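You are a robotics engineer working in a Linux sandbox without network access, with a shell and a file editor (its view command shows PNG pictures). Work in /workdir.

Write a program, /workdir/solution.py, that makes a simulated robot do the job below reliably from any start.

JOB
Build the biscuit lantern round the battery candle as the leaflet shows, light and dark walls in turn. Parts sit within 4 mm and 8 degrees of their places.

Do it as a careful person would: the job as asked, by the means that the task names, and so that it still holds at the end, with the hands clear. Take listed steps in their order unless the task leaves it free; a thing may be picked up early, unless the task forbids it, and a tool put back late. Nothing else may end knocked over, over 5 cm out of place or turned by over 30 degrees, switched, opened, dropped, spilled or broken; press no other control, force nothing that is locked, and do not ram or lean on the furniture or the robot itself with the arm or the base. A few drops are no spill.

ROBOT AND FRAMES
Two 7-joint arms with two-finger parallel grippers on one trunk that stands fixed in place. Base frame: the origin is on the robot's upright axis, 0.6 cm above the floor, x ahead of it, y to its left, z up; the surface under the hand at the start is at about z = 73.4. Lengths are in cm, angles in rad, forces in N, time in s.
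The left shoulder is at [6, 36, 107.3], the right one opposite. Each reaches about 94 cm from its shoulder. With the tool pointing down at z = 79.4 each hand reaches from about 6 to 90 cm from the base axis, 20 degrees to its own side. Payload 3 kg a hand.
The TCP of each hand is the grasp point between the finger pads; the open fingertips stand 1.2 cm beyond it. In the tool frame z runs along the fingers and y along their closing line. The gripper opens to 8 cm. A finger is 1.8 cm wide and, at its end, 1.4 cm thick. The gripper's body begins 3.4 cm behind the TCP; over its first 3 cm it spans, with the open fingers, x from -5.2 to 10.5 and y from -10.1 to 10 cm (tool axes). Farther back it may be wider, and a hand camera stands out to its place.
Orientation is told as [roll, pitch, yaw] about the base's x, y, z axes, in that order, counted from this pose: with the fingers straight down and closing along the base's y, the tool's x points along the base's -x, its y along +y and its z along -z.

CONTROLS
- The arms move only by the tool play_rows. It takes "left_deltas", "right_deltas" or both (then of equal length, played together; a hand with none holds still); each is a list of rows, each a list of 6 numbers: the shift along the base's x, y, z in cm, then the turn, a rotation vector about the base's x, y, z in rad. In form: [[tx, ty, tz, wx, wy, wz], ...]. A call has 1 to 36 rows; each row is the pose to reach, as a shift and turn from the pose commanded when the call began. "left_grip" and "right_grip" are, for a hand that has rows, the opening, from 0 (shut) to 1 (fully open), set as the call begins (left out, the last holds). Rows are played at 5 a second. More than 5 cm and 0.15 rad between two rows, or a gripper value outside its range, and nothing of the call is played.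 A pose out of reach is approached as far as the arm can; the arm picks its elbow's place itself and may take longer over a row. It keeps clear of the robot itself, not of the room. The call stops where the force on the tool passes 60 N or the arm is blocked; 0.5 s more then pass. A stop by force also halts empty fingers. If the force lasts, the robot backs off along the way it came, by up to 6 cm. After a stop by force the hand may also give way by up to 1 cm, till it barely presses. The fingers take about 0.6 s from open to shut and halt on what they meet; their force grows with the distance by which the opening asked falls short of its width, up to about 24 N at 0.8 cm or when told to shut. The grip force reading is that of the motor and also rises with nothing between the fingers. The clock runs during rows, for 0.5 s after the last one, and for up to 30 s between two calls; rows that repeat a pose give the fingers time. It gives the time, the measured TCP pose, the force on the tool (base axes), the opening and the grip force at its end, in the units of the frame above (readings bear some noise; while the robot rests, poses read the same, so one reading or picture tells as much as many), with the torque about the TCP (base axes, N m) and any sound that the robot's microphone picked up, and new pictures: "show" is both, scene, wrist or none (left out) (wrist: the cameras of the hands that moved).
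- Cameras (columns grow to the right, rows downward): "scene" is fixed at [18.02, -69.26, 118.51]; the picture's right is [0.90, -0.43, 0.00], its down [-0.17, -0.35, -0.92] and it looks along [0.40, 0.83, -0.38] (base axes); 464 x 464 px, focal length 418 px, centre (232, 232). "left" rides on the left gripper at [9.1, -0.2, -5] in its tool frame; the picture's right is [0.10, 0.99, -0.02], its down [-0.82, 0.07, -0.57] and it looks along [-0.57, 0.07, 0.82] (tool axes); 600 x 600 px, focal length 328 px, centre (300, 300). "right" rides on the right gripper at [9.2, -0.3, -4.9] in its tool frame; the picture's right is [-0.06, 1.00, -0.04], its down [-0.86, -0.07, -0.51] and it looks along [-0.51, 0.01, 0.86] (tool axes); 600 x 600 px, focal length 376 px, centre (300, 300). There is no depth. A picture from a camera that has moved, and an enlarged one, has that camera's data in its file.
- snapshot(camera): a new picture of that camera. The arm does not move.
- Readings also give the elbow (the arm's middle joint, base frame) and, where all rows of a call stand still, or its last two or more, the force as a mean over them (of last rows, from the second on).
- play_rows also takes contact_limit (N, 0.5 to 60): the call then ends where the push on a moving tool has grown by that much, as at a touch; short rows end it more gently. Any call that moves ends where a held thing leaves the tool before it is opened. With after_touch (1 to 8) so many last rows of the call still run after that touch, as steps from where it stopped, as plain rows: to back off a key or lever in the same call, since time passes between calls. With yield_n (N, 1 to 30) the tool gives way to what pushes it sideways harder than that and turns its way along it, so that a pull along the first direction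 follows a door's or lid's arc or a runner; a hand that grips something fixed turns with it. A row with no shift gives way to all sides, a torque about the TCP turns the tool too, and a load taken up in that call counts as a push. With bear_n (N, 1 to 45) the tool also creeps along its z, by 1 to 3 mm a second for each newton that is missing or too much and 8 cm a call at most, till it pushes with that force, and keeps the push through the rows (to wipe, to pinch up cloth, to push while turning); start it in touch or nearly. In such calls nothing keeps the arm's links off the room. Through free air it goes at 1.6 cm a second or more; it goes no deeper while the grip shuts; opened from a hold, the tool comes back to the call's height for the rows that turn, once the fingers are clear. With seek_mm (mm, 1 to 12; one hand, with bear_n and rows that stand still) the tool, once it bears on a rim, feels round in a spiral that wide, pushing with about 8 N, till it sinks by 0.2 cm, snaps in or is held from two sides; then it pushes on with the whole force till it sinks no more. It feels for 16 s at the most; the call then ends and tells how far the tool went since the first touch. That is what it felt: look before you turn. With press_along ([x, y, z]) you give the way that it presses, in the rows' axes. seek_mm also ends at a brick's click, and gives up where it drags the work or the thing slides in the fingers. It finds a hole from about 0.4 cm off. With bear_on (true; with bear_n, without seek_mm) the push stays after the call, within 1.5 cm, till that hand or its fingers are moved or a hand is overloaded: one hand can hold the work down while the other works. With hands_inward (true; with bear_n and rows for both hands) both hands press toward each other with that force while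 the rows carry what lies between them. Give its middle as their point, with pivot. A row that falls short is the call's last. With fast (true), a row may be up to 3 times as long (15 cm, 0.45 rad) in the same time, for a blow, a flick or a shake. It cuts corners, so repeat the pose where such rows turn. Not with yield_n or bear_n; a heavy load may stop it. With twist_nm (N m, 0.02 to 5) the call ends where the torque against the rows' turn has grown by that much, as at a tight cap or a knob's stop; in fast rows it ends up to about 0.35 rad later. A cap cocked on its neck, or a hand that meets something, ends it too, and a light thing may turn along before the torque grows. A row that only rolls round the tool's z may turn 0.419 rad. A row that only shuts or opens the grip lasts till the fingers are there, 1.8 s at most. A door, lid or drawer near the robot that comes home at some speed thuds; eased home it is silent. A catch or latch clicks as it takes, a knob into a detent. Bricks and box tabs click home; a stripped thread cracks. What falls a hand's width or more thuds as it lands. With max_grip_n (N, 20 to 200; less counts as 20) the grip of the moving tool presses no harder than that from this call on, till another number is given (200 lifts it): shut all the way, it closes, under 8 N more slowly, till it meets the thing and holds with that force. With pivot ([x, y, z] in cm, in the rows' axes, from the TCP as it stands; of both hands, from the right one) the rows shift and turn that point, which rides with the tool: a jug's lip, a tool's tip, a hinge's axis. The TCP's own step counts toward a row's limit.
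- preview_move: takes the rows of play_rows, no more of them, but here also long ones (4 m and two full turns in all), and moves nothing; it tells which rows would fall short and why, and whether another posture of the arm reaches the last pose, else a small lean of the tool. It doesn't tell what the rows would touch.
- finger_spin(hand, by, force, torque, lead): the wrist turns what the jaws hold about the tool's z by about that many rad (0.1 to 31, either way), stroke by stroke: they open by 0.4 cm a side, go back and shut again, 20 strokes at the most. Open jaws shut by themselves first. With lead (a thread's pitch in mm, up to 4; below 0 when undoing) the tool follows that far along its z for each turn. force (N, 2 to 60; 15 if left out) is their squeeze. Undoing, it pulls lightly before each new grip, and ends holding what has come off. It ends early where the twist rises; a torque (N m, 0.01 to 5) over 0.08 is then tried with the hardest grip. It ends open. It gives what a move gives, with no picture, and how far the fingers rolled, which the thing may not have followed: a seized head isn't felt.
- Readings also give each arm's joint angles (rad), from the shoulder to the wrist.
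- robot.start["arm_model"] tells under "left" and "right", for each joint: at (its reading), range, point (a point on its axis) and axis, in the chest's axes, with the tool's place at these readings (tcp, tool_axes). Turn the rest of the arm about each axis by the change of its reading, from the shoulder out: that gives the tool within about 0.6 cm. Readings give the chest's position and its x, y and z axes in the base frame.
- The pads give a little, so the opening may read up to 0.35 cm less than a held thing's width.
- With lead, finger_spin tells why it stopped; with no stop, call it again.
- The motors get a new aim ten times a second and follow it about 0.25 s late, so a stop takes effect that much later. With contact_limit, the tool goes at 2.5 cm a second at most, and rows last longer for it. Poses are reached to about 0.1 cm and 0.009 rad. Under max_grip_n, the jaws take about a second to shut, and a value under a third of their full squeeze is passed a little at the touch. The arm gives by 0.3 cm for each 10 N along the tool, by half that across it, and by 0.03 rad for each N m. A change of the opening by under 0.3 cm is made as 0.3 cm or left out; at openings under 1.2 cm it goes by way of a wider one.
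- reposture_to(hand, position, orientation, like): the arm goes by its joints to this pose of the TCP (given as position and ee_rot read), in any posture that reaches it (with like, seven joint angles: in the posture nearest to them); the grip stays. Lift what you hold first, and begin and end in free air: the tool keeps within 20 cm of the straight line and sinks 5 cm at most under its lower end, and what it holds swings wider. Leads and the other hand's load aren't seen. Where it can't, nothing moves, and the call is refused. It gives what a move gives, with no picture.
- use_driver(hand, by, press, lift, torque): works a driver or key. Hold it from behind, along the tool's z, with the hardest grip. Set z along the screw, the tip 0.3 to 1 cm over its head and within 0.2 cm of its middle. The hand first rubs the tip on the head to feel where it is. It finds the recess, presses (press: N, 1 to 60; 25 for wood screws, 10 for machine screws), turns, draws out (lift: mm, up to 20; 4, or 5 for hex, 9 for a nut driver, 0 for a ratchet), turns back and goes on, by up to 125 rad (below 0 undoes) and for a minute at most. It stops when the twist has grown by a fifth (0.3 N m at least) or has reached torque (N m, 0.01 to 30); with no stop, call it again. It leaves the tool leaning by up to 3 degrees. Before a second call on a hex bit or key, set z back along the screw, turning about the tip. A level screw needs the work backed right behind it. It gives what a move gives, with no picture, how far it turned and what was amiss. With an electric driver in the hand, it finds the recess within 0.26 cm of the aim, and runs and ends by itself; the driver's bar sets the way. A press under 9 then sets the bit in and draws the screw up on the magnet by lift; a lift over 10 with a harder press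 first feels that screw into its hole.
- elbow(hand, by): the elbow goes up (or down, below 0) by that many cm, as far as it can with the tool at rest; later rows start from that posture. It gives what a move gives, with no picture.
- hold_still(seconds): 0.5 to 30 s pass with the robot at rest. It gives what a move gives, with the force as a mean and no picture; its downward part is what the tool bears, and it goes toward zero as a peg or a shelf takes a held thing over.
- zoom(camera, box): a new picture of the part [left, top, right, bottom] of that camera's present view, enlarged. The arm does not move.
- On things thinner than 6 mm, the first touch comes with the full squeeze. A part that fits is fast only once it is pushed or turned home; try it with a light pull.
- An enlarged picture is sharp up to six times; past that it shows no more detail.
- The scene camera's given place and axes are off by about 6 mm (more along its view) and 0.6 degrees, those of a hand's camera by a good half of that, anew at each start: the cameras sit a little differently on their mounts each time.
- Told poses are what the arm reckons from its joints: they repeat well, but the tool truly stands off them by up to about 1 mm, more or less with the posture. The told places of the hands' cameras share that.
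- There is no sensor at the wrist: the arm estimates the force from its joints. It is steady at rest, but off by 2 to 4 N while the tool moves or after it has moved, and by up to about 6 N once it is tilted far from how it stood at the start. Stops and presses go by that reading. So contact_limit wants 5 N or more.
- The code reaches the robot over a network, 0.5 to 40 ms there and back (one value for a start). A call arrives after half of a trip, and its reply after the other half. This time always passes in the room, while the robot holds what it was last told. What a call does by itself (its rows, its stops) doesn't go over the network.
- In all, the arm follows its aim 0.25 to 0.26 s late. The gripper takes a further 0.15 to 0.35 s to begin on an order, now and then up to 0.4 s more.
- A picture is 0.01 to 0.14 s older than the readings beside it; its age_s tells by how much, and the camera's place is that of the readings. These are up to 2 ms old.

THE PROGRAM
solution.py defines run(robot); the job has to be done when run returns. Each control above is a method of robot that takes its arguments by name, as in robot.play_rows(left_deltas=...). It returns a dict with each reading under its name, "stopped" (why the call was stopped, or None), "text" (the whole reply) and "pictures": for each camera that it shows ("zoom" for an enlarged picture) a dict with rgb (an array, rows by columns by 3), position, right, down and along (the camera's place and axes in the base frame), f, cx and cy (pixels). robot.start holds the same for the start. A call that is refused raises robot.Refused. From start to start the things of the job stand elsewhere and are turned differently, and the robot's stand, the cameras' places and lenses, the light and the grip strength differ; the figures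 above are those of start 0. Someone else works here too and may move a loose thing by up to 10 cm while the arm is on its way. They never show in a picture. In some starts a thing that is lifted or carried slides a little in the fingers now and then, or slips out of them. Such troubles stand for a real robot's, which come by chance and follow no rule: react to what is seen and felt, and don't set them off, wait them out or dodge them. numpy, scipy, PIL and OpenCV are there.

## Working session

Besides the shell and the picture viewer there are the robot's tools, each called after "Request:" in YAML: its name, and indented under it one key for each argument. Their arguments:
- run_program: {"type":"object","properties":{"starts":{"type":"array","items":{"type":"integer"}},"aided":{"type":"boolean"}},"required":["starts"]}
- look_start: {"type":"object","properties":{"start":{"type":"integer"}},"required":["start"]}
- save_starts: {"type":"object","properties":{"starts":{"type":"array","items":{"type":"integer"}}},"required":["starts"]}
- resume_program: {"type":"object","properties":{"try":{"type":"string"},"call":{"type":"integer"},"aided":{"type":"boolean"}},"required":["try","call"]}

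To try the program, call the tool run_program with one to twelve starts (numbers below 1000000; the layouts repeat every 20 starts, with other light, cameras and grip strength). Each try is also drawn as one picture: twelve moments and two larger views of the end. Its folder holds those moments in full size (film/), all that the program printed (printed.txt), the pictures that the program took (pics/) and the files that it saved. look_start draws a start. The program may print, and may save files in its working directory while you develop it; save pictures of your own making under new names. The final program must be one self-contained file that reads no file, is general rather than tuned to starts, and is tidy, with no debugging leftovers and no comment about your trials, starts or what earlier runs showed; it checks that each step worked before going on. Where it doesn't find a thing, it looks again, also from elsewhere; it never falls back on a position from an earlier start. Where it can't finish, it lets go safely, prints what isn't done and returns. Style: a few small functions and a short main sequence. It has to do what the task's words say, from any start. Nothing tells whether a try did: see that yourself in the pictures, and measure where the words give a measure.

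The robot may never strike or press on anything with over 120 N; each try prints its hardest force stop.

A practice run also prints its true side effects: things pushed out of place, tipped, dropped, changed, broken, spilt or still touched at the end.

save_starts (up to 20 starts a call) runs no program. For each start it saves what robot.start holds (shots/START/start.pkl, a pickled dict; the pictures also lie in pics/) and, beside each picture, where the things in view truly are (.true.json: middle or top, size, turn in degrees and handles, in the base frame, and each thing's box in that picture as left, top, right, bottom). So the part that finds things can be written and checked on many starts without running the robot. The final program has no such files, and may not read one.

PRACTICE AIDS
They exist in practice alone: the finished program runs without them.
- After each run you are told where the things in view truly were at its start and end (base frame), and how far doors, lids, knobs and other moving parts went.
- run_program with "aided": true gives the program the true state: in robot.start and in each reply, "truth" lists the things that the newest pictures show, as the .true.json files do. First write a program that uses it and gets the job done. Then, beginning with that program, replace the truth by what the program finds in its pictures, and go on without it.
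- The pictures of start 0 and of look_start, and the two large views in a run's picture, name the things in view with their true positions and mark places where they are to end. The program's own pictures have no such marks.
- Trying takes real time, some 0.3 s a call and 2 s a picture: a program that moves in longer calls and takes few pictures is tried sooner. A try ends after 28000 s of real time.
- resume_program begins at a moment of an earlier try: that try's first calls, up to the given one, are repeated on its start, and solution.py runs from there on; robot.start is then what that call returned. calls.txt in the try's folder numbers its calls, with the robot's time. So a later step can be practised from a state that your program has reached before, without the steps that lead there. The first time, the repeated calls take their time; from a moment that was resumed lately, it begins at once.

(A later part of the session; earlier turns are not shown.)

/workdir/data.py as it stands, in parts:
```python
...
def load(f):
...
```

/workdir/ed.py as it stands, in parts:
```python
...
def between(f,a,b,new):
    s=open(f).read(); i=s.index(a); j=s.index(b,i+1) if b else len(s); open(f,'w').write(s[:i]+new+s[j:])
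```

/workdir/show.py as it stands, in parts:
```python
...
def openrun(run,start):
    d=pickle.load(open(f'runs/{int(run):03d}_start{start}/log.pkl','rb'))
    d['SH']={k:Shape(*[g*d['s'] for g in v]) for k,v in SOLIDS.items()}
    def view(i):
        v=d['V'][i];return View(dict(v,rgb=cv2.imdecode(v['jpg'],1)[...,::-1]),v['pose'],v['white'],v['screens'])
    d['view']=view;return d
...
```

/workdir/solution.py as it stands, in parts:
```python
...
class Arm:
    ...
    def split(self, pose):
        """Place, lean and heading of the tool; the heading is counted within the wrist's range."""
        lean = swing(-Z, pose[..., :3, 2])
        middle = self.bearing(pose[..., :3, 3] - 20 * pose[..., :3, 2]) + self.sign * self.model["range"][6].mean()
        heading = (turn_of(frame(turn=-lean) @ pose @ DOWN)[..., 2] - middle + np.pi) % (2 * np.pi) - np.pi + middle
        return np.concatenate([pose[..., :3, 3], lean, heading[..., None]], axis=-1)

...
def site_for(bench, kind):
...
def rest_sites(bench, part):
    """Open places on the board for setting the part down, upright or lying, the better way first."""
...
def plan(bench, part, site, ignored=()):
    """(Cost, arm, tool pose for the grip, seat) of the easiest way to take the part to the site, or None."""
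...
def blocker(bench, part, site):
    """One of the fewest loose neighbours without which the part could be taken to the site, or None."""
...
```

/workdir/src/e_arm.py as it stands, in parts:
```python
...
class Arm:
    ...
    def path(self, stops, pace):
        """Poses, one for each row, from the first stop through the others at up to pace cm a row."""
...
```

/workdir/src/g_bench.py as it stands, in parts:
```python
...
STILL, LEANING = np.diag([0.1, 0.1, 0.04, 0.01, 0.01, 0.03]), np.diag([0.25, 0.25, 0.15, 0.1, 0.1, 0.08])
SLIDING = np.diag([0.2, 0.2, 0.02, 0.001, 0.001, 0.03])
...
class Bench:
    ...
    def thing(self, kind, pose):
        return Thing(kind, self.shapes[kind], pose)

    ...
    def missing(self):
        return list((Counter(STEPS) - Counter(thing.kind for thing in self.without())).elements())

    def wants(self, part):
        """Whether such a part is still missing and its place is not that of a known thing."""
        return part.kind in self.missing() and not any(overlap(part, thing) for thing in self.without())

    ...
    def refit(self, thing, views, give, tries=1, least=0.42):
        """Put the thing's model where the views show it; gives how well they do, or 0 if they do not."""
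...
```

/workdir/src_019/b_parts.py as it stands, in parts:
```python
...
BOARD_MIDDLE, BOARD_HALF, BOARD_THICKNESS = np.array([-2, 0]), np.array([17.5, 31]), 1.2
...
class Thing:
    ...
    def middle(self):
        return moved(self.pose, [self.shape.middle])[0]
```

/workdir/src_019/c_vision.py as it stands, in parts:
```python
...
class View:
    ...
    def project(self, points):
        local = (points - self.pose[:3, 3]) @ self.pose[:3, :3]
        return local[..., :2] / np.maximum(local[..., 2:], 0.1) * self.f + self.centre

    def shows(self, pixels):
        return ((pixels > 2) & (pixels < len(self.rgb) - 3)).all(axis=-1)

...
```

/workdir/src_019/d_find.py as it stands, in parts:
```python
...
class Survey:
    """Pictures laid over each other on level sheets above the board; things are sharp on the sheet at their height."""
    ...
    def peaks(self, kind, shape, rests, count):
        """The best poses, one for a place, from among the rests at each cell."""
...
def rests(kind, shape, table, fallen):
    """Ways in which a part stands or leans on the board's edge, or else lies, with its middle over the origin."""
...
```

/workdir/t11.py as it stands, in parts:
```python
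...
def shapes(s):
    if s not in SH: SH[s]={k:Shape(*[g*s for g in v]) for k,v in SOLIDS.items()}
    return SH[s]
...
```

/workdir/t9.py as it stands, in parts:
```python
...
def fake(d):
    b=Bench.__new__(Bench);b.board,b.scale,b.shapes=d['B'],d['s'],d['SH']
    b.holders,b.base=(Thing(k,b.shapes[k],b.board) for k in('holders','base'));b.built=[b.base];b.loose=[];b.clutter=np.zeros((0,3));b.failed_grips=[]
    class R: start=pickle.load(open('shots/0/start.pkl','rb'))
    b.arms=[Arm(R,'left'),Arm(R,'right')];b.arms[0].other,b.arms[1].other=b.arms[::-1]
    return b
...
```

```bash
cd /workdir && cat src/i_job.py; cat dev/log.py dev/inject.py; cat t40.py; cat ed.py
```

```text
# ---------------------------------------------------------------- looking

def travel(bench, arm, goal, gap=None):
    """Take the hand, and what it holds, over everything on the bench to above the goal."""
    points = arm.points(max(arm.gap, gap or 0))
    if arm.held:
        points = np.vstack([points, moved(arm.hold, arm.held.shape.points[::3])])
    way = arm.path([arm.aim, arm.aim, goal], 1.5)
    swept = np.concatenate([moved(way, points), arm.forearm(arm.solve(way)[2])], axis=1)
    height = np.max(way[:, 2, 3] + Relief(bench, bench.without(arm.held)).rise(swept)) + (3.5 if arm.held else 1.5)
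    start, end = (raised(pose, max(0, height - pose[2, 3])) for pose in (arm.aim, goal))
    arm.move(start, start, start, end, end, pace=3, gap=gap)


def look_round(bench, target, headings, distance, radius=None):
    """Views of the target from these sides, taken by the nearer arm."""
    arm = min(bench.arms, key=lambda arm: norm(arm.shoulder - target))
    arm.other.park()
    if abs(arm.joints[2]) > 0.7:
        arm.park()
    views = []
    for heading in headings:
        travel(bench, arm, arm.vantage(target, arm.bearing(target) + arm.sign * heading, distance), gap=8)
        views.append(arm.picture(target, radius) if radius else arm.picture())
    return views


def survey(bench, guesses=()):
    """Find the loose parts: look over the whole board, each time from other places, then closely at doubtful ones."""
    views, turn, outward = [], 0.45 * np.sin(2.0 * bench.surveys), 4 * (bench.surveys % 3)
    bench.surveys += 1
    for arm in sorted(bench.arms, key=lambda arm: -norm(arm.aim - arm.home)):
        arm.other.park()
        for x, y, heading in (-4, 3, 0), (-10, 22, 0), (-12, 20, -1.57), (8, 18, -1.57):
            target = moved(bench.board, [[x, (y + outward) * arm.sign, 0]])[0]
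            arm.play([arm.vantage(target, (heading + turn) * arm.sign, 37)] * 2, pace=4)
            views.append(arm.picture())
    if len(bench.built) == 1 and not bench.refit(bench.base, views[::4], SLIDING):
        base = bench.base
        base.pose = Survey(views, bench.board).peaks("base", base.shape, rests("base", base.shape, 0, False), 1)[0][1]
        bench.refit(base, views[::4], 2 * SLIDING, tries=4)
    guesses, bench.loose = bench.loose + list(guesses), []
    doubts, seen = bench.detect(views, guesses), []
    for part in doubts:
        if len(seen) < 5 and bench.wants(part) and all(norm(part.middle - place) > 2.5 for place in seen):
            seen.append(part.middle)
            bench.detect(look_round(bench, part.middle, (1.2, 0, -1.5), 30, part.shape.radius + 4), [part])


def inspect(bench, part):
    """Fit the part's model to views from close by; near a side of the board, also see what stands beside it."""
    place = moved(inv(bench.board), [part.middle])[0]
    if place[2] < 3.6 and bench.beyond(place)[1] > -7:
        ground = part.middle - place[2] * Z
        points = level_outlines(look_round(bench, ground, (1.5, 0, -1.5, -3), 36), ground)
        keep = bench.beyond(moved(inv(bench.board), points))[:, 1] > 1.2
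        for thing in bench.loose:
            keep &= cKDTree(moved(thing.pose, thing.shape.points) / [1, 1, 2]).query(points / [1, 1, 2])[0] > 1
        bench.clutter = points[keep]
    views = look_round(bench, part.middle, (-1.5, 0), 26, part.shape.radius + 2)
    if not bench.refit(part, views, LEANING, tries=6, least=0.5):
        raise Trouble(f"the {part.kind} is not where it was seen")
    if "wall" in part.kind and part.pose[2, 2] < 0.99 and upside_down(part, bench.scale, views):
        part.pose = part.pose @ frame(2 * part.shape.middle, np.pi * Y)
    return views


# ---------------------------------------------------------------- handling

def pick(bench, arm, part, tool, views):
    """Check from just above that the part is still there, take it and lift it."""
    hold, width = inv(tool) @ part.pose, width_of(part, tool)
    above = moved(part.pose, part.shape.corners)[:, 2].max() + 2.5 - tool[2, 3]
    if width < 1:
        arm.poise(width)
    bench.failed_grips.append(tool)
    arm.move(raised(tool, above), raised(tool, above), pace=0.45, contact_limit=9)
    view = arm.picture()
    if not bench.refit(part, [view], STILL) or not bench.refit(part, views + [view], STILL):
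        raise Trouble(f"the {part.kind} has moved")
    tool = frame((part.pose @ inv(hold) - tool)[:3, 3] * [1, 1, 0]) @ tool
    arm.move(tool, tool, pace=0.35, contact_limit=9)
    if not arm.pinch(width, once=part.pose[2, 2] > 0.9 and (part.kind == "crescent" or part.kind in FLAT and width > 1)):
        arm.jaws(width + OPENING)
        raise Trouble(f"the grip on the {part.kind} failed")
    bench.failed_grips.pop()
    arm.held, arm.hold = part, inv(arm.pose) @ part.pose
    arm.move(raised(tool, 2.5), pace=0.6)


def watch(bench, arm, part, site):
    """Views of the part from both hands. Over the lantern they are made to agree on it, and it is fitted to them."""
    def track(thing, views):
        if not bench.refit(thing, views, LANDMARKS[thing.kind], tries=24, least=0.33):
            raise Trouble(f"the {thing.kind} is not where it was seen")
        return thing.pose[:3, 3]

    far = bench.base.middle if site.depth else part.middle
    own, other = arm.picture(), arm.other.picture((part.middle + far) / 2, norm(part.middle - far) / 2 + 7)
    marks = [thing for thing in bench.built if site.depth and thing.kind in LANDMARKS]
    if marks:
        error = track(marks[-1], [other]) - track(marks[-1], [own])
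        other.pose = frame(-error * (norm(error) < 0.5)) @ other.pose
    for thing in marks:
        track(thing, [own, other])
    return [own, other]


def locate(bench, arm, site):
    """See how the part lies in the fingers."""
    part = arm.held
    if not arm.grips():
        raise Trouble(f"the {part.kind} has slipped out of the fingers")
    axes, lever = arm.pose[:3, :3], part.pose[:3, 3] - arm.pose[:3, 3]
    give = np.block([[axes, np.cross(axes.T, lever).T], [0 * axes, axes]]) * [0.25, 0.06, 0.3, 0.015, 0.06, 0.015]
    if not bench.refit(part, watch(bench, arm, part, site), give, tries=50):
        raise Trouble(f"the {part.kind} does not show in the fingers")
    arm.hold = inv(arm.pose) @ part.pose


def place(bench, arm, site, seat):
    """Line the held part up over the seat, lower it, and let go once the cameras show that it has gone in.

    A part that sits on the roof's tube first draws the roof back to the middle of the walls."""
    def tool(height):
        return frame(height * Z + bench.sway() * bool(site.depth)) @ site.bearer.pose @ seat @ inv(arm.hold)

    part = arm.held
    travel(bench, arm, tool(site.depth + 1))
    locate(bench, arm, site)
    for _ in range(4):
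        arm.move(tool((arm.pose - tool(0))[2, 3]), tool(site.depth + 0.8), tool(site.depth + 0.8), pace=1)
        locate(bench, arm, site)
        short = Relief(bench, bench.without(part)).strain(tool(0)[None], arm.points(arm.gap + LETTING_GO))[0][0]
        arm.move(tool(site.depth + 0.35), pace=0.3)
        arm.play([tool(short - 0.05)] * 2, pace=0.2, contact_limit=8)
        locate(bench, arm, site)
        if (arm.pose - tool(short))[2, 3] < 0.25 and norm((arm.pose - tool(short)) @ arm.hold[:, 3]) < 0.6:
            if site.depth and norm(bench.sway()) > 0.15:
                arm.play([frame(-bench.sway() - 0.05 * unit(bench.sway())) @ arm.aim] * 2, pace=0.1, contact_limit=8)
            return let_go(arm)
        arm.move(raised(arm.aim, (tool(site.depth + 0.8) - arm.aim)[2, 3]), pace=0.5)
    raise Trouble(f"the {part.kind} does not go into its seat")


def let_go(arm):
    part, arm.held = arm.held, None
    arm.jaws(width_of(part, arm.pose) + LETTING_GO)
    above = moved(part.pose, part.shape.corners)[:, 2].max() + 2.5 - arm.aim[2, 3]
    arm.move(arm.aim, raised(arm.aim, above), raised(arm.aim, above), pace=0.6)


def seated(bench, arm, part, site, seat):
    """Whether the cameras show the part, let go, in its seat."""
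    views = watch(bench, arm, part, site)
    part.pose = site.bearer.pose @ seat
    return bench.refit(part, views, 1.5 * STILL, tries=4) and site.holds(part)


def carry(bench, part, site, route, views):
    """Take the part to the site with one arm while the other one watches."""
    _, arm, tool, seat = route
    arm.other.park()
    travel(bench, arm, tool, gap=width_of(part, tool) + OPENING)
    hold = inv(tool) @ part.pose
    arm.other.play([outlook(bench, arm, part, raised(site.bearer.pose @ seat @ inv(hold), site.depth), hold)], 4, gap=8)
    pick(bench, arm, part, tool, views)
    place(bench, arm, site, seat)
    if not seated(bench, arm, part, site, seat):
        raise Trouble(f"the {part.kind} does not sit right")
    travel(bench, arm, arm.aim)


def advance(bench, part, site=None, depth=0):
    """Bring the part to the site, or else it or a neighbour that is in the way aside; gives whether it is there."""
    views = inspect(bench, part)
    if site and site.holds(part):
        return True
    goals = [site] * bool(site) + rest_sites(bench, part)
    for index, goal in enumerate(goals):
        route = plan_ahead(bench, part, goal, goals[:index])
        if route:
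            carry(bench, part, goal, route, views)
            return goal is site
        neighbour = depth < 2 and not plan(bench, part, goal) and blocker(bench, part, goal)
        if neighbour:
            return advance(bench, neighbour, depth=depth + 1)
    raise Trouble(f"the {part.kind} cannot be gripped where it is")


def stand_back(bench):
    """Set down what a hand still holds and lift both hands clear."""
    for arm in bench.arms:
        if arm.held and not arm.grips():
            arm.held = None
        arm.play([raised(arm.aim, 2)] * 2, pace=0.6)
        for site in rest_sites(bench, arm.held) if arm.held else []:
            site.slide = 2.0
            seat = best_ending(arm, Relief(bench, bench.without(arm.held)), site, arm.hold[None], 0, arm.gap)[2]
            if seat is not None:
                goal = bench.board @ seat @ inv(arm.hold)
                arm.other.park()
                travel(bench, arm, goal)
                arm.play([goal], pace=0.3, contact_limit=8)
                let_go(arm)
                break
        travel(bench, arm, arm.aim)


def add(bench, kind):
    """Build one part of this kind in, looking afresh and trying again after any trouble."""
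    trouble = None
    for _ in range(12):
        try:
            site = site_for(bench, kind)
            if trouble:
                stand_back(bench)
                survey(bench, [bench.thing(kind, site.bearer.pose @ seat) for seat in site.seats[:STEPS.count(kind)]])
            trouble = None
            parts = [part for part in bench.loose if part.kind == kind]
            if not parts:
                raise Trouble(f"no {kind} was found")
            part = min(parts, key=lambda part: -99 if site.holds(part) else (plan(bench, part, site) or [99])[0])
            if advance(bench, part, site):
                bench.loose.remove(part)
                return bench.built.append(part)
        except Trouble as error:
            trouble = error
            print(f"Trouble: {error}")
    raise trouble or Trouble(f"no room could be made for the {kind}")


def make_room(bench):
    """Set aside, while they can still be reached, the parts that the lantern would hem in."""
    for kind in STEPS[STEPS.index("roof"):-1]:
        for _ in range(3):
            try:
                for part in [part for part in bench.loose if part.kind == kind and hemmed_in(bench, part)]:
                    advance(bench, part)
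            except Trouble as error:
                print(f"Trouble: {error}")
                stand_back(bench)
                survey(bench)


def run(robot):
    left, right = arms = [Arm(robot, "left"), Arm(robot, "right")]
    left.other, right.other = right, left
    steps, bench = list(STEPS), None
    try:
        bench = Bench(arms)
        while bench.missing() and bench.surveys < 3:
            survey(bench)
        make_room(bench)
        while steps:
            add(bench, steps[0])
            steps.pop(0)
        print("The lantern is built.")
    except (Trouble, robot.Refused) as error:
        print(f"Not done: {', '.join(steps)} ({error})")
        with contextlib.suppress(Trouble):
            if bench:
                stand_back(bench)
    for arm in arms:
        arm.park()


# ======== development harness
import pickle,time,traceback
np.set_printoptions(precision=2,suppress=True,linewidth=200)
_J=[];_o=[None];_T=[0];_n=[0];_R=[];_V=[];_last=[None];_np=[0]
def L(*a): print(f'{_T[0]:6.1f} c{_n[0]}',*a,file=_o[0],flush=True)
def tw(T): x=twist_of(T);return '['+' '.join(f'{v:.2f}' for v in x[:3])+' | '+' '.join(f'{v:.1f}' for v in np.degrees(x[3:]))+']'
class Spy:
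    def __init__(s,r): s.r=r;s.start=r.start;s.Refused=r.Refused
    def __getattr__(s,n):
        def f(**k):
            d=getattr(s.r,n)(**k);_n[0]+=1;_T[0]=d.get('time_s',_T[0])
            if 'time_s' in d: _last[0]=d
            snd=[l for l in d['text'].split('\n') if 'sound' in l.lower() or 'thud' in l.lower()]
            if max(d.get('left_finger_force',0),d.get('right_finger_force',0))>6.5 and max(_J[-1][4]['left_finger_force'],_J[-1][4]['right_finger_force'])<6.5: L('SQUEEZE',[d[a+b] for a in('left','right') for b in('_finger_gap','_finger_force')])
            if 'time_s' in d: _J.append((_n[0],d['time_s'],n,{q:v for q,v in k.items() if 'deltas' not in q},{q:v for q,v in d.items() if q[:4] in('left','righ')}))
            if n=='reposture_to': L('REPOSTURE',k['hand'],_J[-2][4][k['hand']+'_joint angles'],d[k['hand']+'_joint angles'],d['stopped'])
            if snd: L('SOUND',snd)
            return d
        return f
def wrap(owner,name,after=None,before=None):
    get=(lambda:owner[name]) if isinstance(owner,dict) else (lambda:getattr(owner,name));f=get()
    def g(*a,**k):
        b=before(*a,**k) if before else None
        r=f(*a,**k)
        if after: after(r,b,*a,**k)
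        return r
    if isinstance(owner,dict): owner[name]=g
    else: setattr(owner,name,g)
G=globals();_fits=[]
def _pic(v,b,arm,*a):
    v.id=len(_V);_V.append(dict(call=_n[0],side=arm.side,pose=v.pose,f=v.f,cx=v.centre[0]+.5,cy=v.centre[1]+.5,white=v.white,screens=[s.astype(np.float32) for s in v.screens],jpg=cv2.imencode('.jpg',v.rgb[...,::-1].astype(np.uint8),[1,97,cv2.IMWRITE_JPEG_SAMPLING_FACTOR,cv2.IMWRITE_JPEG_SAMPLING_FACTOR_444])[1]))
wrap(Arm,'picture',_pic)
wrap(G,'fit',lambda r,b,*a,**k:_fits.append(r))
wrap(G,'likeness',lambda r,b,kind,shape,pose,*a:_fits.append((pose,r)))
def _rb(bench,t,*a,**k): _fits.clear();return t.pose,[(x.kind,x.pose) for x in bench.without(t)]
def _ra(r,b,bench,t,views,give,*a,**k):
    if t not in bench.without(): return
    pose=_fits[-1][0];q=max(f[1] for f in _fits[:-1])
    _R.append(dict(kind=t.kind,before=b[0],after=pose,others=b[1],views=[v.id for v in views],give=give,r=r,q=q))
    d=frame(t.shape.middle);D=np.eye(4);D[:3,:3]=pose[:3,:3]@b[0][:3,:3].T;D[:3,3]=(pose@d-b[0]@d)[:3,3]
    L(f'   fit#{len(_R)-1} {t.kind} q{q:.2f} col{_fits[-1][1]:.2f} n{len(_fits)-1}',tw(D),'' if r else 'FAIL')
wrap(Bench,'refit',_ra,_rb)
def _play(r,b,arm,goals,pace,gap=None,**k):
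    if r or k: L('  play',arm.side,k,'miss',tw(inv(goals[-1])@arm.pose),'gap',arm.gap,arm.squeeze,'F',np.array(_last[0][arm.side+'_wrist_force']),r or '')
    if r: L('  TEXT',[l for l in _last[0]['text'].split('\n') if l[:5] not in('left_','time_','chest') and l[:6]!='right_'],arm.split(arm.pose),_last[0][arm.side+'_joint angles'])
wrap(Arm,'play_once',_play)
def _plan(r,b,bench,part,site,*a):
    if not r: return L('plan',part.kind,None,f'{time.process_time()-b:.1f}s')
    c,arm,tool,seat=r;L('plan',part.kind,f'cost {c:.2f}',arm.side,arm.split(tool),arm.split(site.bearer.pose@seat@inv(part.pose)@tool),f'{time.process_time()-b:.1f}s')
wrap(G,'plan',_plan,lambda *a:time.process_time())
def _det(r,b,bench,views,guesses):
    _R.append(dict(kind='survey',views=[v.id for v in views],others=[(x.kind,x.pose) for x in bench.without()],built=[(x.kind,x.pose) for x in bench.built],known=b[0],guesses=b[1]))
    L(f'survey#{len(_R)-1}',[(p.kind[:5],*p.middle.round(1).tolist(),int(np.degrees(np.arccos(min(1,p.pose[2,2]))))) for p in bench.loose[len(b[0]):]]+[(len(views),)],'MISSING' if bench.missing() else '',bench.missing())
wrap(Bench,'detect',_det,lambda b,v,g:([(x.kind,x.pose) for x in b.loose],[(x.kind,x.pose) for x in g]))
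wrap(G,'level_outlines',lambda r,b,views,m:(_R.append(dict(kind='scan',views=[v.id for v in views],target=m,points=r.astype(np.float32))),L(f'scan#{len(_R)-1}',len(r))))
wrap(G,'upside_down',lambda r,b,*a:L('UPSIDE_DOWN',r))
wrap(G,'locate',lambda r,b,bench,arm,*a,**k:L('  slip',tw(arm.hold@inv(b))),lambda bench,arm,*a,**k:arm.hold)
wrap(G,'seated',lambda r,b,bench,arm,part,site,seat:L('SEATED' if r else 'NOT SEATED',part.kind,tw(inv(site.bearer.pose@seat)@part.pose)))
wrap(Arm,'feel',lambda r,b,arm,*a:L('  feel',arm.gap,round(r,1)))
wrap(Arm,'pinch',lambda r,b,arm,w,once:L('PINCH',f'{w:.2f}',arm.gap,arm.squeeze,r,f'{_T[0]-b:.0f}s'),lambda *a,**k:_T[0])
_B=[]
wrap(Bench,'__init__',lambda r,b,s,*a:(_B.append(s),L('base',tw(s.board),s.scale,[a.white for a in s.arms])))
wrap(Trouble,'__init__',lambda r,b,s,*a:L('TROUBLE',*a))
_run=run
def run(robot):
    _o[0]=open('log.txt','w');t0=time.time()
    try: _run(Spy(robot))
    except Exception: print(traceback.format_exc()[-900:])
    pickle.dump(dict(J=_J,R=_R,V=_V,s=_B[0].scale if _B else 1,board=_B[0].board if _B else None),open('log.pkl','wb'))
    L('real',time.time()-t0,'cpu',time.process_time())
_DROPS={(66.4,0.3):2,(63.5,11.2):7,(71.8,4.7):12,(73.6,2.0):8}
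def _drop(r,b,bench,arm,part,tool,views):
    for xy,n in list(_DROPS.items()):
        if norm(bench.board[:2,3]-xy)<.7 and len(bench.built)==n:
            del _DROPS[xy];L('INJECT DROP',part.kind)
            arm.move(raised(tool,4.5)@spun(.12,X),pace=1);arm.jaws(arm.gap+.5);arm.jaws(arm.gap-.6)
            raise Trouble('injected')
wrap(G,'pick',_drop)
from show import *
from t9 import fake
d=openrun(19,405);r=d['R'][45];b=fake(dict(B=d['board'],s=d['s'],SH=d['SH']))
b.built=[b.thing(k,T) for k,T in r['built']];b.base=b.built[0]
V=[d['view'](i) for i in r['views']]
b.loose=[b.thing(k,T) for k,T in r['others'][1+len(b.built):]]
p=b.thing('arch wall',frame([57.7,16.3,d['board'][2,3]])@spun(np.radians(-93)))
near=sorted(V,key=lambda v:norm(v.pose[:3,3]-p.middle))[:4]
print(b.refit(p,near,1.5*SLIDING),p.middle,[(t.kind,overlap(p,t)) for t in b.without() if overlap(p,t)])
ims=[overlay(v,p.shape,p.pose,[]) for v in near];r=d['R'][44];ims+=[overlay(d['view'](i),p.shape,r['after'],[]) for i in r['views']]
mont(ims,'v/a.jpg',3,400,['']*6)
def sub(f,a,b):
    s=open(f).read(); assert s.count(a)==1,(f,s.count(a),a); open(f,'w').write(s.replace(a,b))
def between(f,a,b,new):
    s=open(f).read(); i=s.index(a); j=s.index(b,i+1) if b else len(s); open(f,'w').write(s[:i]+new+s[j:])
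```

View /workdir/v/a.jpg

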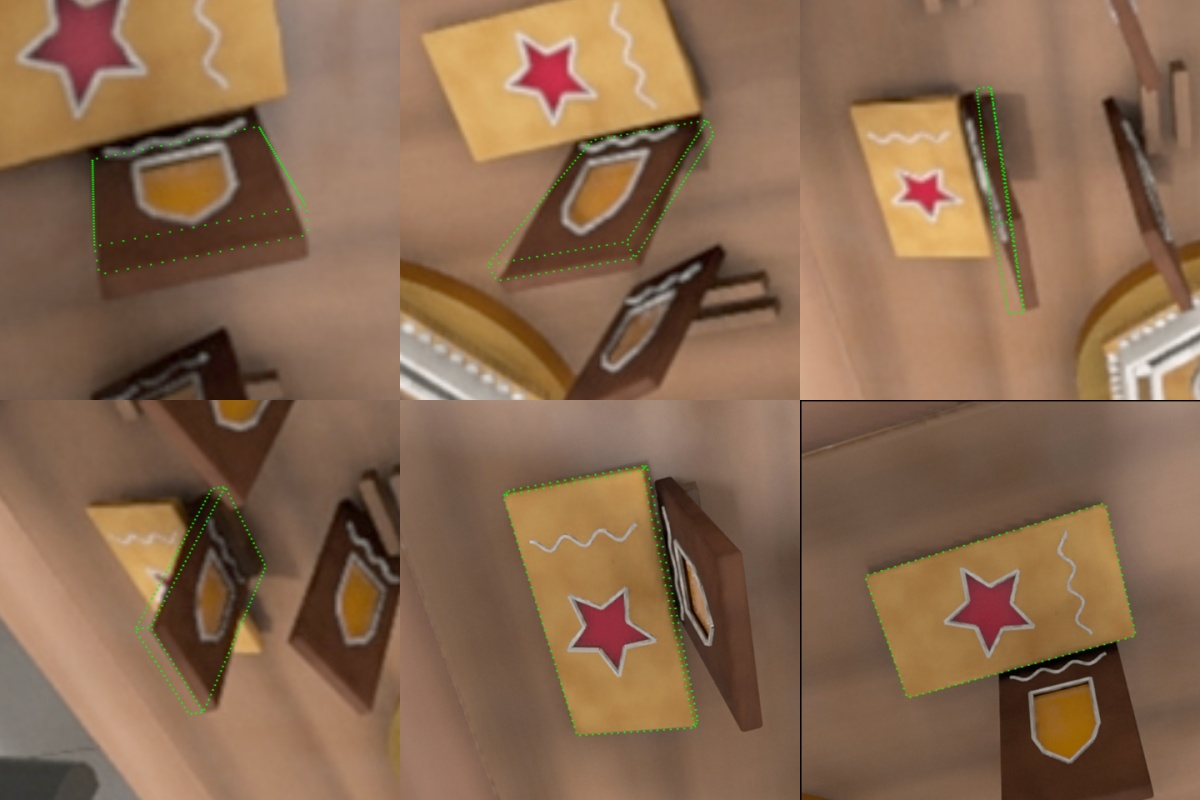

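```bash
cd /workdir && cat show.py t9.py; grep -n "INJECT\|TROUBLE\|survey#\|plan " runs/019_start405/log.txt | sed -n 1,70p | cut -c1-330
```

```text
from data import *
def openrun(run,start):
    d=pickle.load(open(f'runs/{int(run):03d}_start{start}/log.pkl','rb'))
    d['SH']={k:Shape(*[g*d['s'] for g in v]) for k,v in SOLIDS.items()}
    def view(i):
        v=d['V'][i];return View(dict(v,rgb=cv2.imdecode(v['jpg'],1)[...,::-1]),v['pose'],v['white'],v['screens'])
    d['view']=view;return d
def overlay(v,sh,T,screens,size=480):
    P=moved(T,sh.outline(T,v.pose[:3,3],v.screens+screens)[0]);u=v.project(moved(T,sh.corners))
    c=np.clip((u.min(0)+u.max(0))/2,0,600);h=min(np.ptp(u,axis=0).max()*.7+15,300);k=size/2/h
    im=cv2.warpAffine((v.rgb[...,::-1]/255)**.75*255,np.array([[k,0,size/2-k*c[0]],[0,k,size/2-k*c[1]]]),(size,size)).astype(np.uint8)
    for p in (v.project(P)-c)*k+size/2:
        if abs(p).max()<3000: cv2.circle(im,tuple((p*16).astype(int).tolist()),8,(0,255,0),-1,cv2.LINE_AA,4)
    return im
if __name__=='__main__':
    ims=[];lab=[]
    for a in sys.argv[1:]:
        if ':' in a: d=openrun(*a.split(':'));nm=a;continue
        r=d['R'][int(a)]
        for i in r['views']:
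            v=d['view'](i)
            if r['kind']=='survey': ims.append(draw(v,[(d['SH'][k],T) for k,T in r['others'][2:]]))
            else: ims.append(overlay(v,d['SH'][r['kind']],r['after'],[moved(T,d['SH'][k].triangles) for k,T in r['others']]))
            lab.append(f"{nm} #{a} {r['kind']} {r.get('q',0):.2f}")
    mont(ims,'v/a.jpg',min(4,len(ims)),400,lab)
from data import *
def fake(d):
    b=Bench.__new__(Bench);b.board,b.scale,b.shapes=d['B'],d['s'],d['SH']
    b.holders,b.base=(Thing(k,b.shapes[k],b.board) for k in('holders','base'));b.built=[b.base];b.loose=[];b.clutter=np.zeros((0,3));b.failed_grips=[]
    class R: start=pickle.load(open('shots/0/start.pkl','rb'))
    b.arms=[Arm(R,'left'),Arm(R,'right')];b.arms[0].other,b.arms[1].other=b.arms[::-1]
    return b
if __name__=='__main__':
  for f in sets():
    if sys.argv[1:] and f[-11:-8] not in sys.argv: continue
    d=prep(f);V=[l['view'] for l in d['log'] if l['tag']=='survey'];t0=time.time()
    b=fake(d);b.detect(V,[])
    print(d['name'],b.missing(),' '.join(f"{p.kind[:4]} {min(norm(p.middle-t['centre']) for t in d['parts'] if t['kind']==p.kind):.2f}" for p in b.loose),round(time.time()-t0))
    pickle.dump(dict(B=d['B'],s=d['s'],loose=[(p.kind,p.pose) for p in b.loose]),open(f'v/det{d["name"]}.pkl','wb'))
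3:  90.0 c52 survey#1 [('candl', 45.5, -0.2, 75.5, 20), ('small', 47.3, -11.6, 75.1, 0), ('roof', 71.3, -18.3, 77.6, 0), ('dome', 50.8, 26.4, 75.5, 0), ('star ', 55.4, 23.2, 78.7, 0), ('large', 55.6, -29.3, 74.9, 23), ('star ', 74.3, 23.4, 78.6, 0), ('star ', 72.5, 15.5, 78.6, 0), ('arch ', 63.2, 24.7, 78.7, 0), ('arch ', 57.2, 
4:  90.0 c52 plan roof cost -0.15 right [ 71.29 -18.32  78.85  -0.     0.     0.     0.6 ] [66.37  0.27 88.34  0.   -0.    0.    0.47] 0.4s
5:  90.0 c52 plan roof cost -0.15 right [ 71.29 -18.32  78.85  -0.     0.     0.     0.6 ] [66.37  0.27 88.34  0.   -0.    0.    0.47] 0.4s
6:  90.0 c52 plan roof cost -0.15 right [ 71.29 -18.32  78.85  -0.     0.     0.     0.6 ] [66.37  0.27 88.34  0.   -0.    0.    0.47] 0.4s
7:  90.0 c52 plan large ring cost 2.02 right [ 55.63 -29.33  75.96  -0.08   0.03   0.     1.49] [66.49  0.68 86.89 -0.46  0.15  0.    1.25] 0.3s
8:  90.0 c52 plan large ring cost 2.02 right [ 55.63 -29.33  75.96  -0.08   0.03   0.     1.49] [66.49  0.68 86.89 -0.46  0.15  0.    1.25] 0.3s
9:  90.0 c52 plan large ring cost 2.02 right [ 55.63 -29.33  75.96  -0.08   0.03   0.     1.49] [66.49  0.68 86.89 -0.46  0.15  0.    1.25] 0.3s
10:  90.0 c52 plan small ring cost 0.72 right [ 47.27 -11.61  75.79  -0.    -0.01   0.     0.45] [66.38  0.27 87.88  0.   -0.    0.    0.47] 1.3s
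11:  90.0 c52 plan small ring cost 0.72 right [ 47.27 -11.61  75.79  -0.    -0.01   0.     0.45] [66.38  0.27 87.88  0.   -0.    0.    0.47] 1.4s
12:  90.0 c52 plan small ring cost 0.72 right [ 47.27 -11.61  75.79  -0.    -0.01   0.     0.45] [66.38  0.27 87.88  0.   -0.    0.    0.47] 1.4s
13:  90.0 c52 plan dome cost 0.61 left [50.83 26.35 75.8  -0.01 -0.    0.    1.27] [66.37  0.27 89.08  0.   -0.    0.   -0.06] 0.7s
14:  90.0 c52 plan dome cost 0.61 left [50.83 26.35 75.8  -0.01 -0.    0.    1.27] [66.37  0.27 89.08  0.   -0.    0.   -0.06] 0.7s
15:  90.0 c52 plan dome cost 0.61 left [50.83 26.35 75.8  -0.01 -0.    0.    1.27] [66.37  0.27 89.08  0.   -0.    0.   -0.06] 0.7s
16:  90.0 c52 plan candle cost 0.95 right [45.36 -0.17 76.    0.01 -0.01  0.   -0.06] [66.38  0.27 78.49 -0.29  0.19  0.    0.99] 1.6s
18: 120.2 c56 plan candle cost 0.95 right [45.34 -0.19 76.07  0.01 -0.02  0.   -0.06] [66.38  0.27 78.49 -0.29  0.19  0.    0.99] 1.6s
39: 165.2 c91 plan star wall cost -0.13 left [55.41 23.21 81.95 -0.   -0.    0.   -1.33] [68.83  4.   83.73  0.   -0.    0.   -0.58] 0.1s
40: 165.2 c91 plan star wall cost -0.11 left [74.31 23.37 81.9  -0.   -0.    0.   -1.59] [68.83  4.   83.73  0.   -0.    0.   -0.58] 0.1s
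41: 165.2 c91 plan star wall cost -0.04 left [72.49 15.49 81.9  -0.   -0.    0.   -1.63] [68.83  4.   83.73  0.   -0.    0.   -0.58] 0.2s
43: 176.7 c97 plan star wall cost -0.13 left [55.38 23.21 81.94 -0.   -0.    0.   -1.33] [68.83  4.   83.73  0.   -0.    0.   -0.58] 0.2s
51: 263.1 c166 INJECT DROP star wall
52: 266.3 c169 TROUBLE injected
55: 307.8 c198 survey#16 [('star ', 54.5, 15.2, 75.3, 89), ('roof', 71.3, -18.3, 77.7, 0), ('dome', 50.8, 26.4, 75.5, 1), ('small', 47.3, -11.6, 75.0, 2), ('large', 55.6, -29.3, 74.9, 22), ('star ', 74.3, 23.4, 78.6, 0), ('star ', 72.5, 15.5, 78.6, 0), ('cresc', 49.3, -25.9, 77.4, 0), ('arch ', 63.2, 24.6, 78.6, 0), (8,)] MISSIN
56: 335.9 c204 survey#17 [('arch ', 63.2, 14.6, 78.7, 0), (3,)] MISSING ['arch wall']
57: 350.4 c210 survey#18 [(3,)] MISSING ['arch wall']
58: 364.4 c216 survey#19 [(3,)] MISSING ['arch wall']
59: 378.4 c222 survey#20 [(3,)] MISSING ['arch wall']
60: 395.2 c230 survey#21 [(3,)] MISSING ['arch wall']
61: 395.2 c230 plan star wall None 0.1s
62: 395.2 c230 plan star wall cost -0.11 left [74.26 23.42 81.88  0.   -0.    0.   -1.58] [68.83  4.   83.73  0.   -0.    0.   -0.58] 0.1s
63: 395.2 c230 plan star wall cost -0.04 left [72.47 15.53 81.89 -0.   -0.    0.   -1.62] [68.83  4.   83.73  0.   -0.    0.   -0.58] 0.2s
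65: 408.9 c236 plan star wall cost -0.10 left [74.27 23.39 81.94  0.   -0.    0.   -1.59] [68.83  4.   83.73  0.   -0.    0.   -0.58] 0.1s
86: 449.6 c266 plan star wall None 0.1s
87: 449.6 c266 plan star wall cost 0.04 left [72.47 15.53 81.89 -0.   -0.    0.   -1.62] [68.21 -3.87 83.71  0.   -0.    0.    0.47] 0.2s
89: 461.7 c272 plan star wall cost 0.04 left [72.48 15.49 81.98 -0.   -0.    0.   -1.63] [68.21 -3.87 83.71  0.   -0.    0.    0.47] 0.2s
110: 521.0 c316 plan star wall None 0.1s
113: 535.1 c322 plan star wall None 0.0s
114: 535.1 c322 plan star wall None 0.0s
115: 535.1 c322 plan star wall None 0.0s
116: 535.1 c322 plan star wall None 0.0s
117: 535.1 c322 plan star wall None 0.0s
118: 535.1 c322 plan star wall None 0.0s
119: 535.1 c322 plan star wall None 0.0s
120: 535.1 c322 plan star wall None 0.0s
121: 535.1 c322 plan star wall None 0.0s
122: 535.1 c322 plan star wall None 0.0s
123: 535.1 c322 plan star wall None 0.0s
124: 535.1 c322 plan star wall None 0.0s
125: 535.1 c322 plan star wall None 0.0s
126: 535.1 c322 plan star wall None 0.0s
127: 535.1 c322 plan star wall None 0.0s
128: 535.1 c322 plan star wall None 0.0s
129: 535.1 c322 plan star wall None 0.0s
130: 535.1 c322 plan star wall None 0.0s
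131: 535.1 c322 plan star wall None 0.0s
132: 535.1 c322 plan star wall None 0.0s
133: 535.1 c322 plan star wall None 0.0s
134: 535.1 c322 plan star wall None 0.0s
135: 535.1 c322 plan star wall None 0.0s
136: 535.1 c322 plan star wall None 0.0s
137: 535.1 c322 plan star wall None 0.0s
138: 535.1 c322 plan star wall None 0.0s
139: 535.1 c322 plan star wall None 0.0s
140: 535.1 c322 TROUBLE the star wall cannot be gripped where it is
141: 565.6 c346 survey#45 [('roof', 71.3, -18.3, 77.6, 0), ('dome', 50.8, 26.3, 75.6, 1), ('star ', 54.6, 15.1, 75.3, 89), ('small', 47.2, -11.6, 75.1, 1), ('large', 55.6, -29.3, 74.9, 22), ('arch ', 63.2, 14.7, 78.7, 0), ('cresc', 49.2, -25.9, 77.4, 0), ('arch ', 63.2, 24.6, 78.7, 0), (8,)] MISSING ['arch wall']
142: 593.3 c354 survey#46 [(3,)] MISSING ['arch wall']
143: 608.0 c360 survey#47 [(3,)] MISSING ['arch wall']
144: 621.5 c366 survey#48 [(3,)] MISSING ['arch wall']
145: 636.1 c372 survey#49 [(3,)] MISSING ['arch wall']
146: 652.7 c380 survey#50 [(3,)] MISSING ['arch wall']
147: 652.7 c380 plan star wall None 0.1s
```

```bash
cd /workdir && cat > /tmp/e.py <<'E'
import sys;sys.path.insert(0,'.')
from ed import *
between('src/g_bench.py','    def detect(self','\n\ndef overlap','''    def weigh(self, part, views, tries):
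        """How well the nearest views show the part: a tall one as it stands, or else, with more tries, leaning."""
        near = sorted(views, key=lambda view: (not view.shows(view.project(part.middle)),
                                               norm(view.pose[:3, 3] - part.middle)))[:4]
        if part.pose[2, 2] > 0.999 and part.shape.radius > 3.2:
            merit = self.refit(part, near, 1.5 * SLIDING)
            if merit > 0.5 or tries == 1:
                return merit
        return self.refit(part, near, LEANING, tries)

    def detect(self, views, guesses):
        """Add the missing parts that the views show clearly to the loose ones; gives those that are in doubt."""
        sheets, known = Survey(views, self.board), list(self.loose)
        tried = [(self.weigh(part, views, tries=6), 0.3, part) for part in guesses]
        for fallen in False, True:
            for kind, count in Counter(self.missing()).items():
                poses = rests(kind, self.shapes[kind], -BOARD_THICKNESS * self.scale, fallen)
                for score, pose in sheets.peaks(kind, self.shapes[kind], poses, 3 + 3 * count):
                    part = self.thing(kind, pose)
                    tried.append((self.weigh(part, views, tries=1), score, part))
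            self.loose = list(known)
            for merit, _, part in sorted(tried, key=lambda entry: -entry[0]):
                if merit > (0.4 if part.pose[2, 2] > 0.85 else 0.55) and self.wants(part):
                    self.loose.append(part)
        return [part for *_, part in sorted(tried, key=lambda entry: -entry[0] - entry[1])]
''')
E
python3 /tmp/e.py && ./build.sh && cat > t41.py <<'E'
from show import *
from t9 import fake
d=openrun(19,405)
def setup(n):
    r=d['R'][n];b=fake(dict(B=d['board'],s=d['s'],SH=d['SH']))
    b.built=[b.thing(k,T) for k,T in r['built']];b.base=b.built[0]
    b.loose=[b.thing(k,T) for k,T in r['known']]
    return b,[d['view'](i) for i in r['views']],[b.thing(k,T) for k,T in r['guesses']]
for n in map(int,sys.argv[1:]):
    b,V,G=setup(n);t0=time.time();b.detect(V,G)
    print(n,[(p.kind[:5],*p.middle.round(1).tolist(),int(np.degrees(np.arccos(min(1,p.pose[2,2]))))) for p in b.loose],b.missing(),time.time()-t0)
    pickle.dump([(p.kind,p.pose) for p in b.loose],open(f'v/l405_{n}.pkl','wb'))
E
OMP_NUM_THREADS=1 python3 t41.py 16 17 18 45 46 47
```

```text
16 [('star ', 54.5, 15.2, 75.3, 89), ('roof', 71.3, -18.3, 77.7, 0), ('dome', 50.8, 26.4, 75.5, 1), ('small', 47.3, -11.6, 75.0, 1), ('large', 55.6, -29.3, 74.9, 22), ('star ', 74.3, 23.4, 78.6, 0), ('star ', 72.5, 15.5, 78.6, 0), ('cresc', 49.3, -25.9, 77.4, 0), ('arch ', 63.2, 24.7, 78.6, 0), ('arch ', 57.8, 16.3, 78.5, 7), ('arch ', 63.2, 14.6, 78.6, 0)] [] 15.583316087722778
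17 [('star ', 54.5, 15.2, 75.3, 89), ('roof', 71.3, -18.3, 77.7, 0), ('dome', 50.8, 26.4, 75.5, 1), ('small', 47.3, -11.6, 75.0, 2), ('large', 55.6, -29.3, 74.9, 22), ('star ', 74.3, 23.4, 78.6, 0), ('star ', 72.5, 15.5, 78.6, 0), ('cresc', 49.3, -25.9, 77.4, 0), ('arch ', 63.2, 24.6, 78.6, 0), ('arch ', 63.2, 14.6, 78.7, 0)] ['arch wall'] 1.9350359439849854
18 [('star ', 54.5, 15.2, 75.3, 89), ('roof', 71.3, -18.3, 77.7, 0), ('dome', 50.8, 26.4, 75.5, 1), ('small', 47.3, -11.6, 75.0, 2), ('large', 55.6, -29.3, 74.9, 22), ('star ', 74.3, 23.4, 78.6, 0), ('star ', 72.5, 15.5, 78.6, 0), ('cresc', 49.3, -25.9, 77.4, 0), ('arch ', 63.2, 24.6, 78.6, 0), ('arch ', 63.2, 14.6, 78.7, 0), ('arch ', 57.7, 16.3, 78.7, 7)] [] 0.7769889831542969
45 [('roof', 71.3, -18.3, 77.6, 0), ('dome', 50.8, 26.3, 75.6, 1), ('star ', 54.6, 15.1, 75.3, 89), ('small', 47.2, -11.6, 75.1, 0), ('large', 55.6, -29.4, 74.9, 22), ('arch ', 63.2, 14.7, 78.7, 0), ('cresc', 49.2, -25.9, 77.4, 1), ('arch ', 63.2, 24.6, 78.7, 0)] ['arch wall'] 13.122377157211304
46 [('roof', 71.3, -18.3, 77.6, 0), ('dome', 50.8, 26.3, 75.6, 1), ('star ', 54.6, 15.1, 75.3, 89), ('small', 47.2, -11.6, 75.1, 1), ('large', 55.6, -29.3, 74.9, 22), ('arch ', 63.2, 14.7, 78.7, 0), ('cresc', 49.2, -25.9, 77.4, 0), ('arch ', 63.2, 24.6, 78.7, 0), ('arch ', 57.7, 16.4, 78.7, 7)] [] 0.8379166126251221
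47 [('roof', 71.3, -18.3, 77.6, 0), ('dome', 50.8, 26.3, 75.6, 1), ('star ', 54.6, 15.1, 75.3, 89), ('small', 47.2, -11.6, 75.1, 1), ('large', 55.6, -29.3, 74.9, 22), ('arch ', 63.2, 14.7, 78.7, 0), ('cresc', 49.2, -25.9, 77.4, 0), ('arch ', 63.2, 24.6, 78.7, 0)] ['arch wall'] 2.3256962299346924
```

```bash
cd /workdir && cat > t42.py <<'E'
from show import *
from t9 import fake
import solution as S
d=openrun(19,405)
r=d['R'][46];b=fake(dict(B=d['board'],s=d['s'],SH=d['SH']))
b.built=[b.thing(k,T) for k,T in r['built']];b.base=b.built[0]
b.loose=[b.thing(k,T) for k,T in pickle.load(open('v/l405_46.pkl','rb'))]
p=[p for p in b.loose if p.kind=='star wall'][0]
print(p.pose.round(2))
goals=[site_for(b,p.kind)]+rest_sites(b,p)
for i,g in enumerate(goals):
    r=plan(b,p,g);r2=plan(b,p,g,[x for x in b.loose]);n=blocker(b,p,g)
    print(i,r and r[0],r2 and (r2[0],r2[1].side,r2[1].split(r2[2])),n and (n.kind,n.middle))
a=b.loose[-1]
for g in rest_sites(b,a):
    r=plan(b,a,g);print(r and (r[0],r[1].side,r[1].split(r[2]),r[3][:3,3]))
E
OMP_NUM_THREADS=1 python3 t42.py
```

```text
[[ 0.97 -0.22 -0.03 54.7 ]
 [-0.03  0.01 -1.   19.31]
 [ 0.22  0.97  0.   75.25]
 [ 0.    0.    0.    1.  ]]
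0 None None None
1 None None None
2 None None None
(np.float64(0.5049577053838711), 'left', array([58.12, 16.35, 81.92,  0.01,  0.14, -0.  , -1.62]), array([ -8.6, -17.2,   0. ]))
None
```

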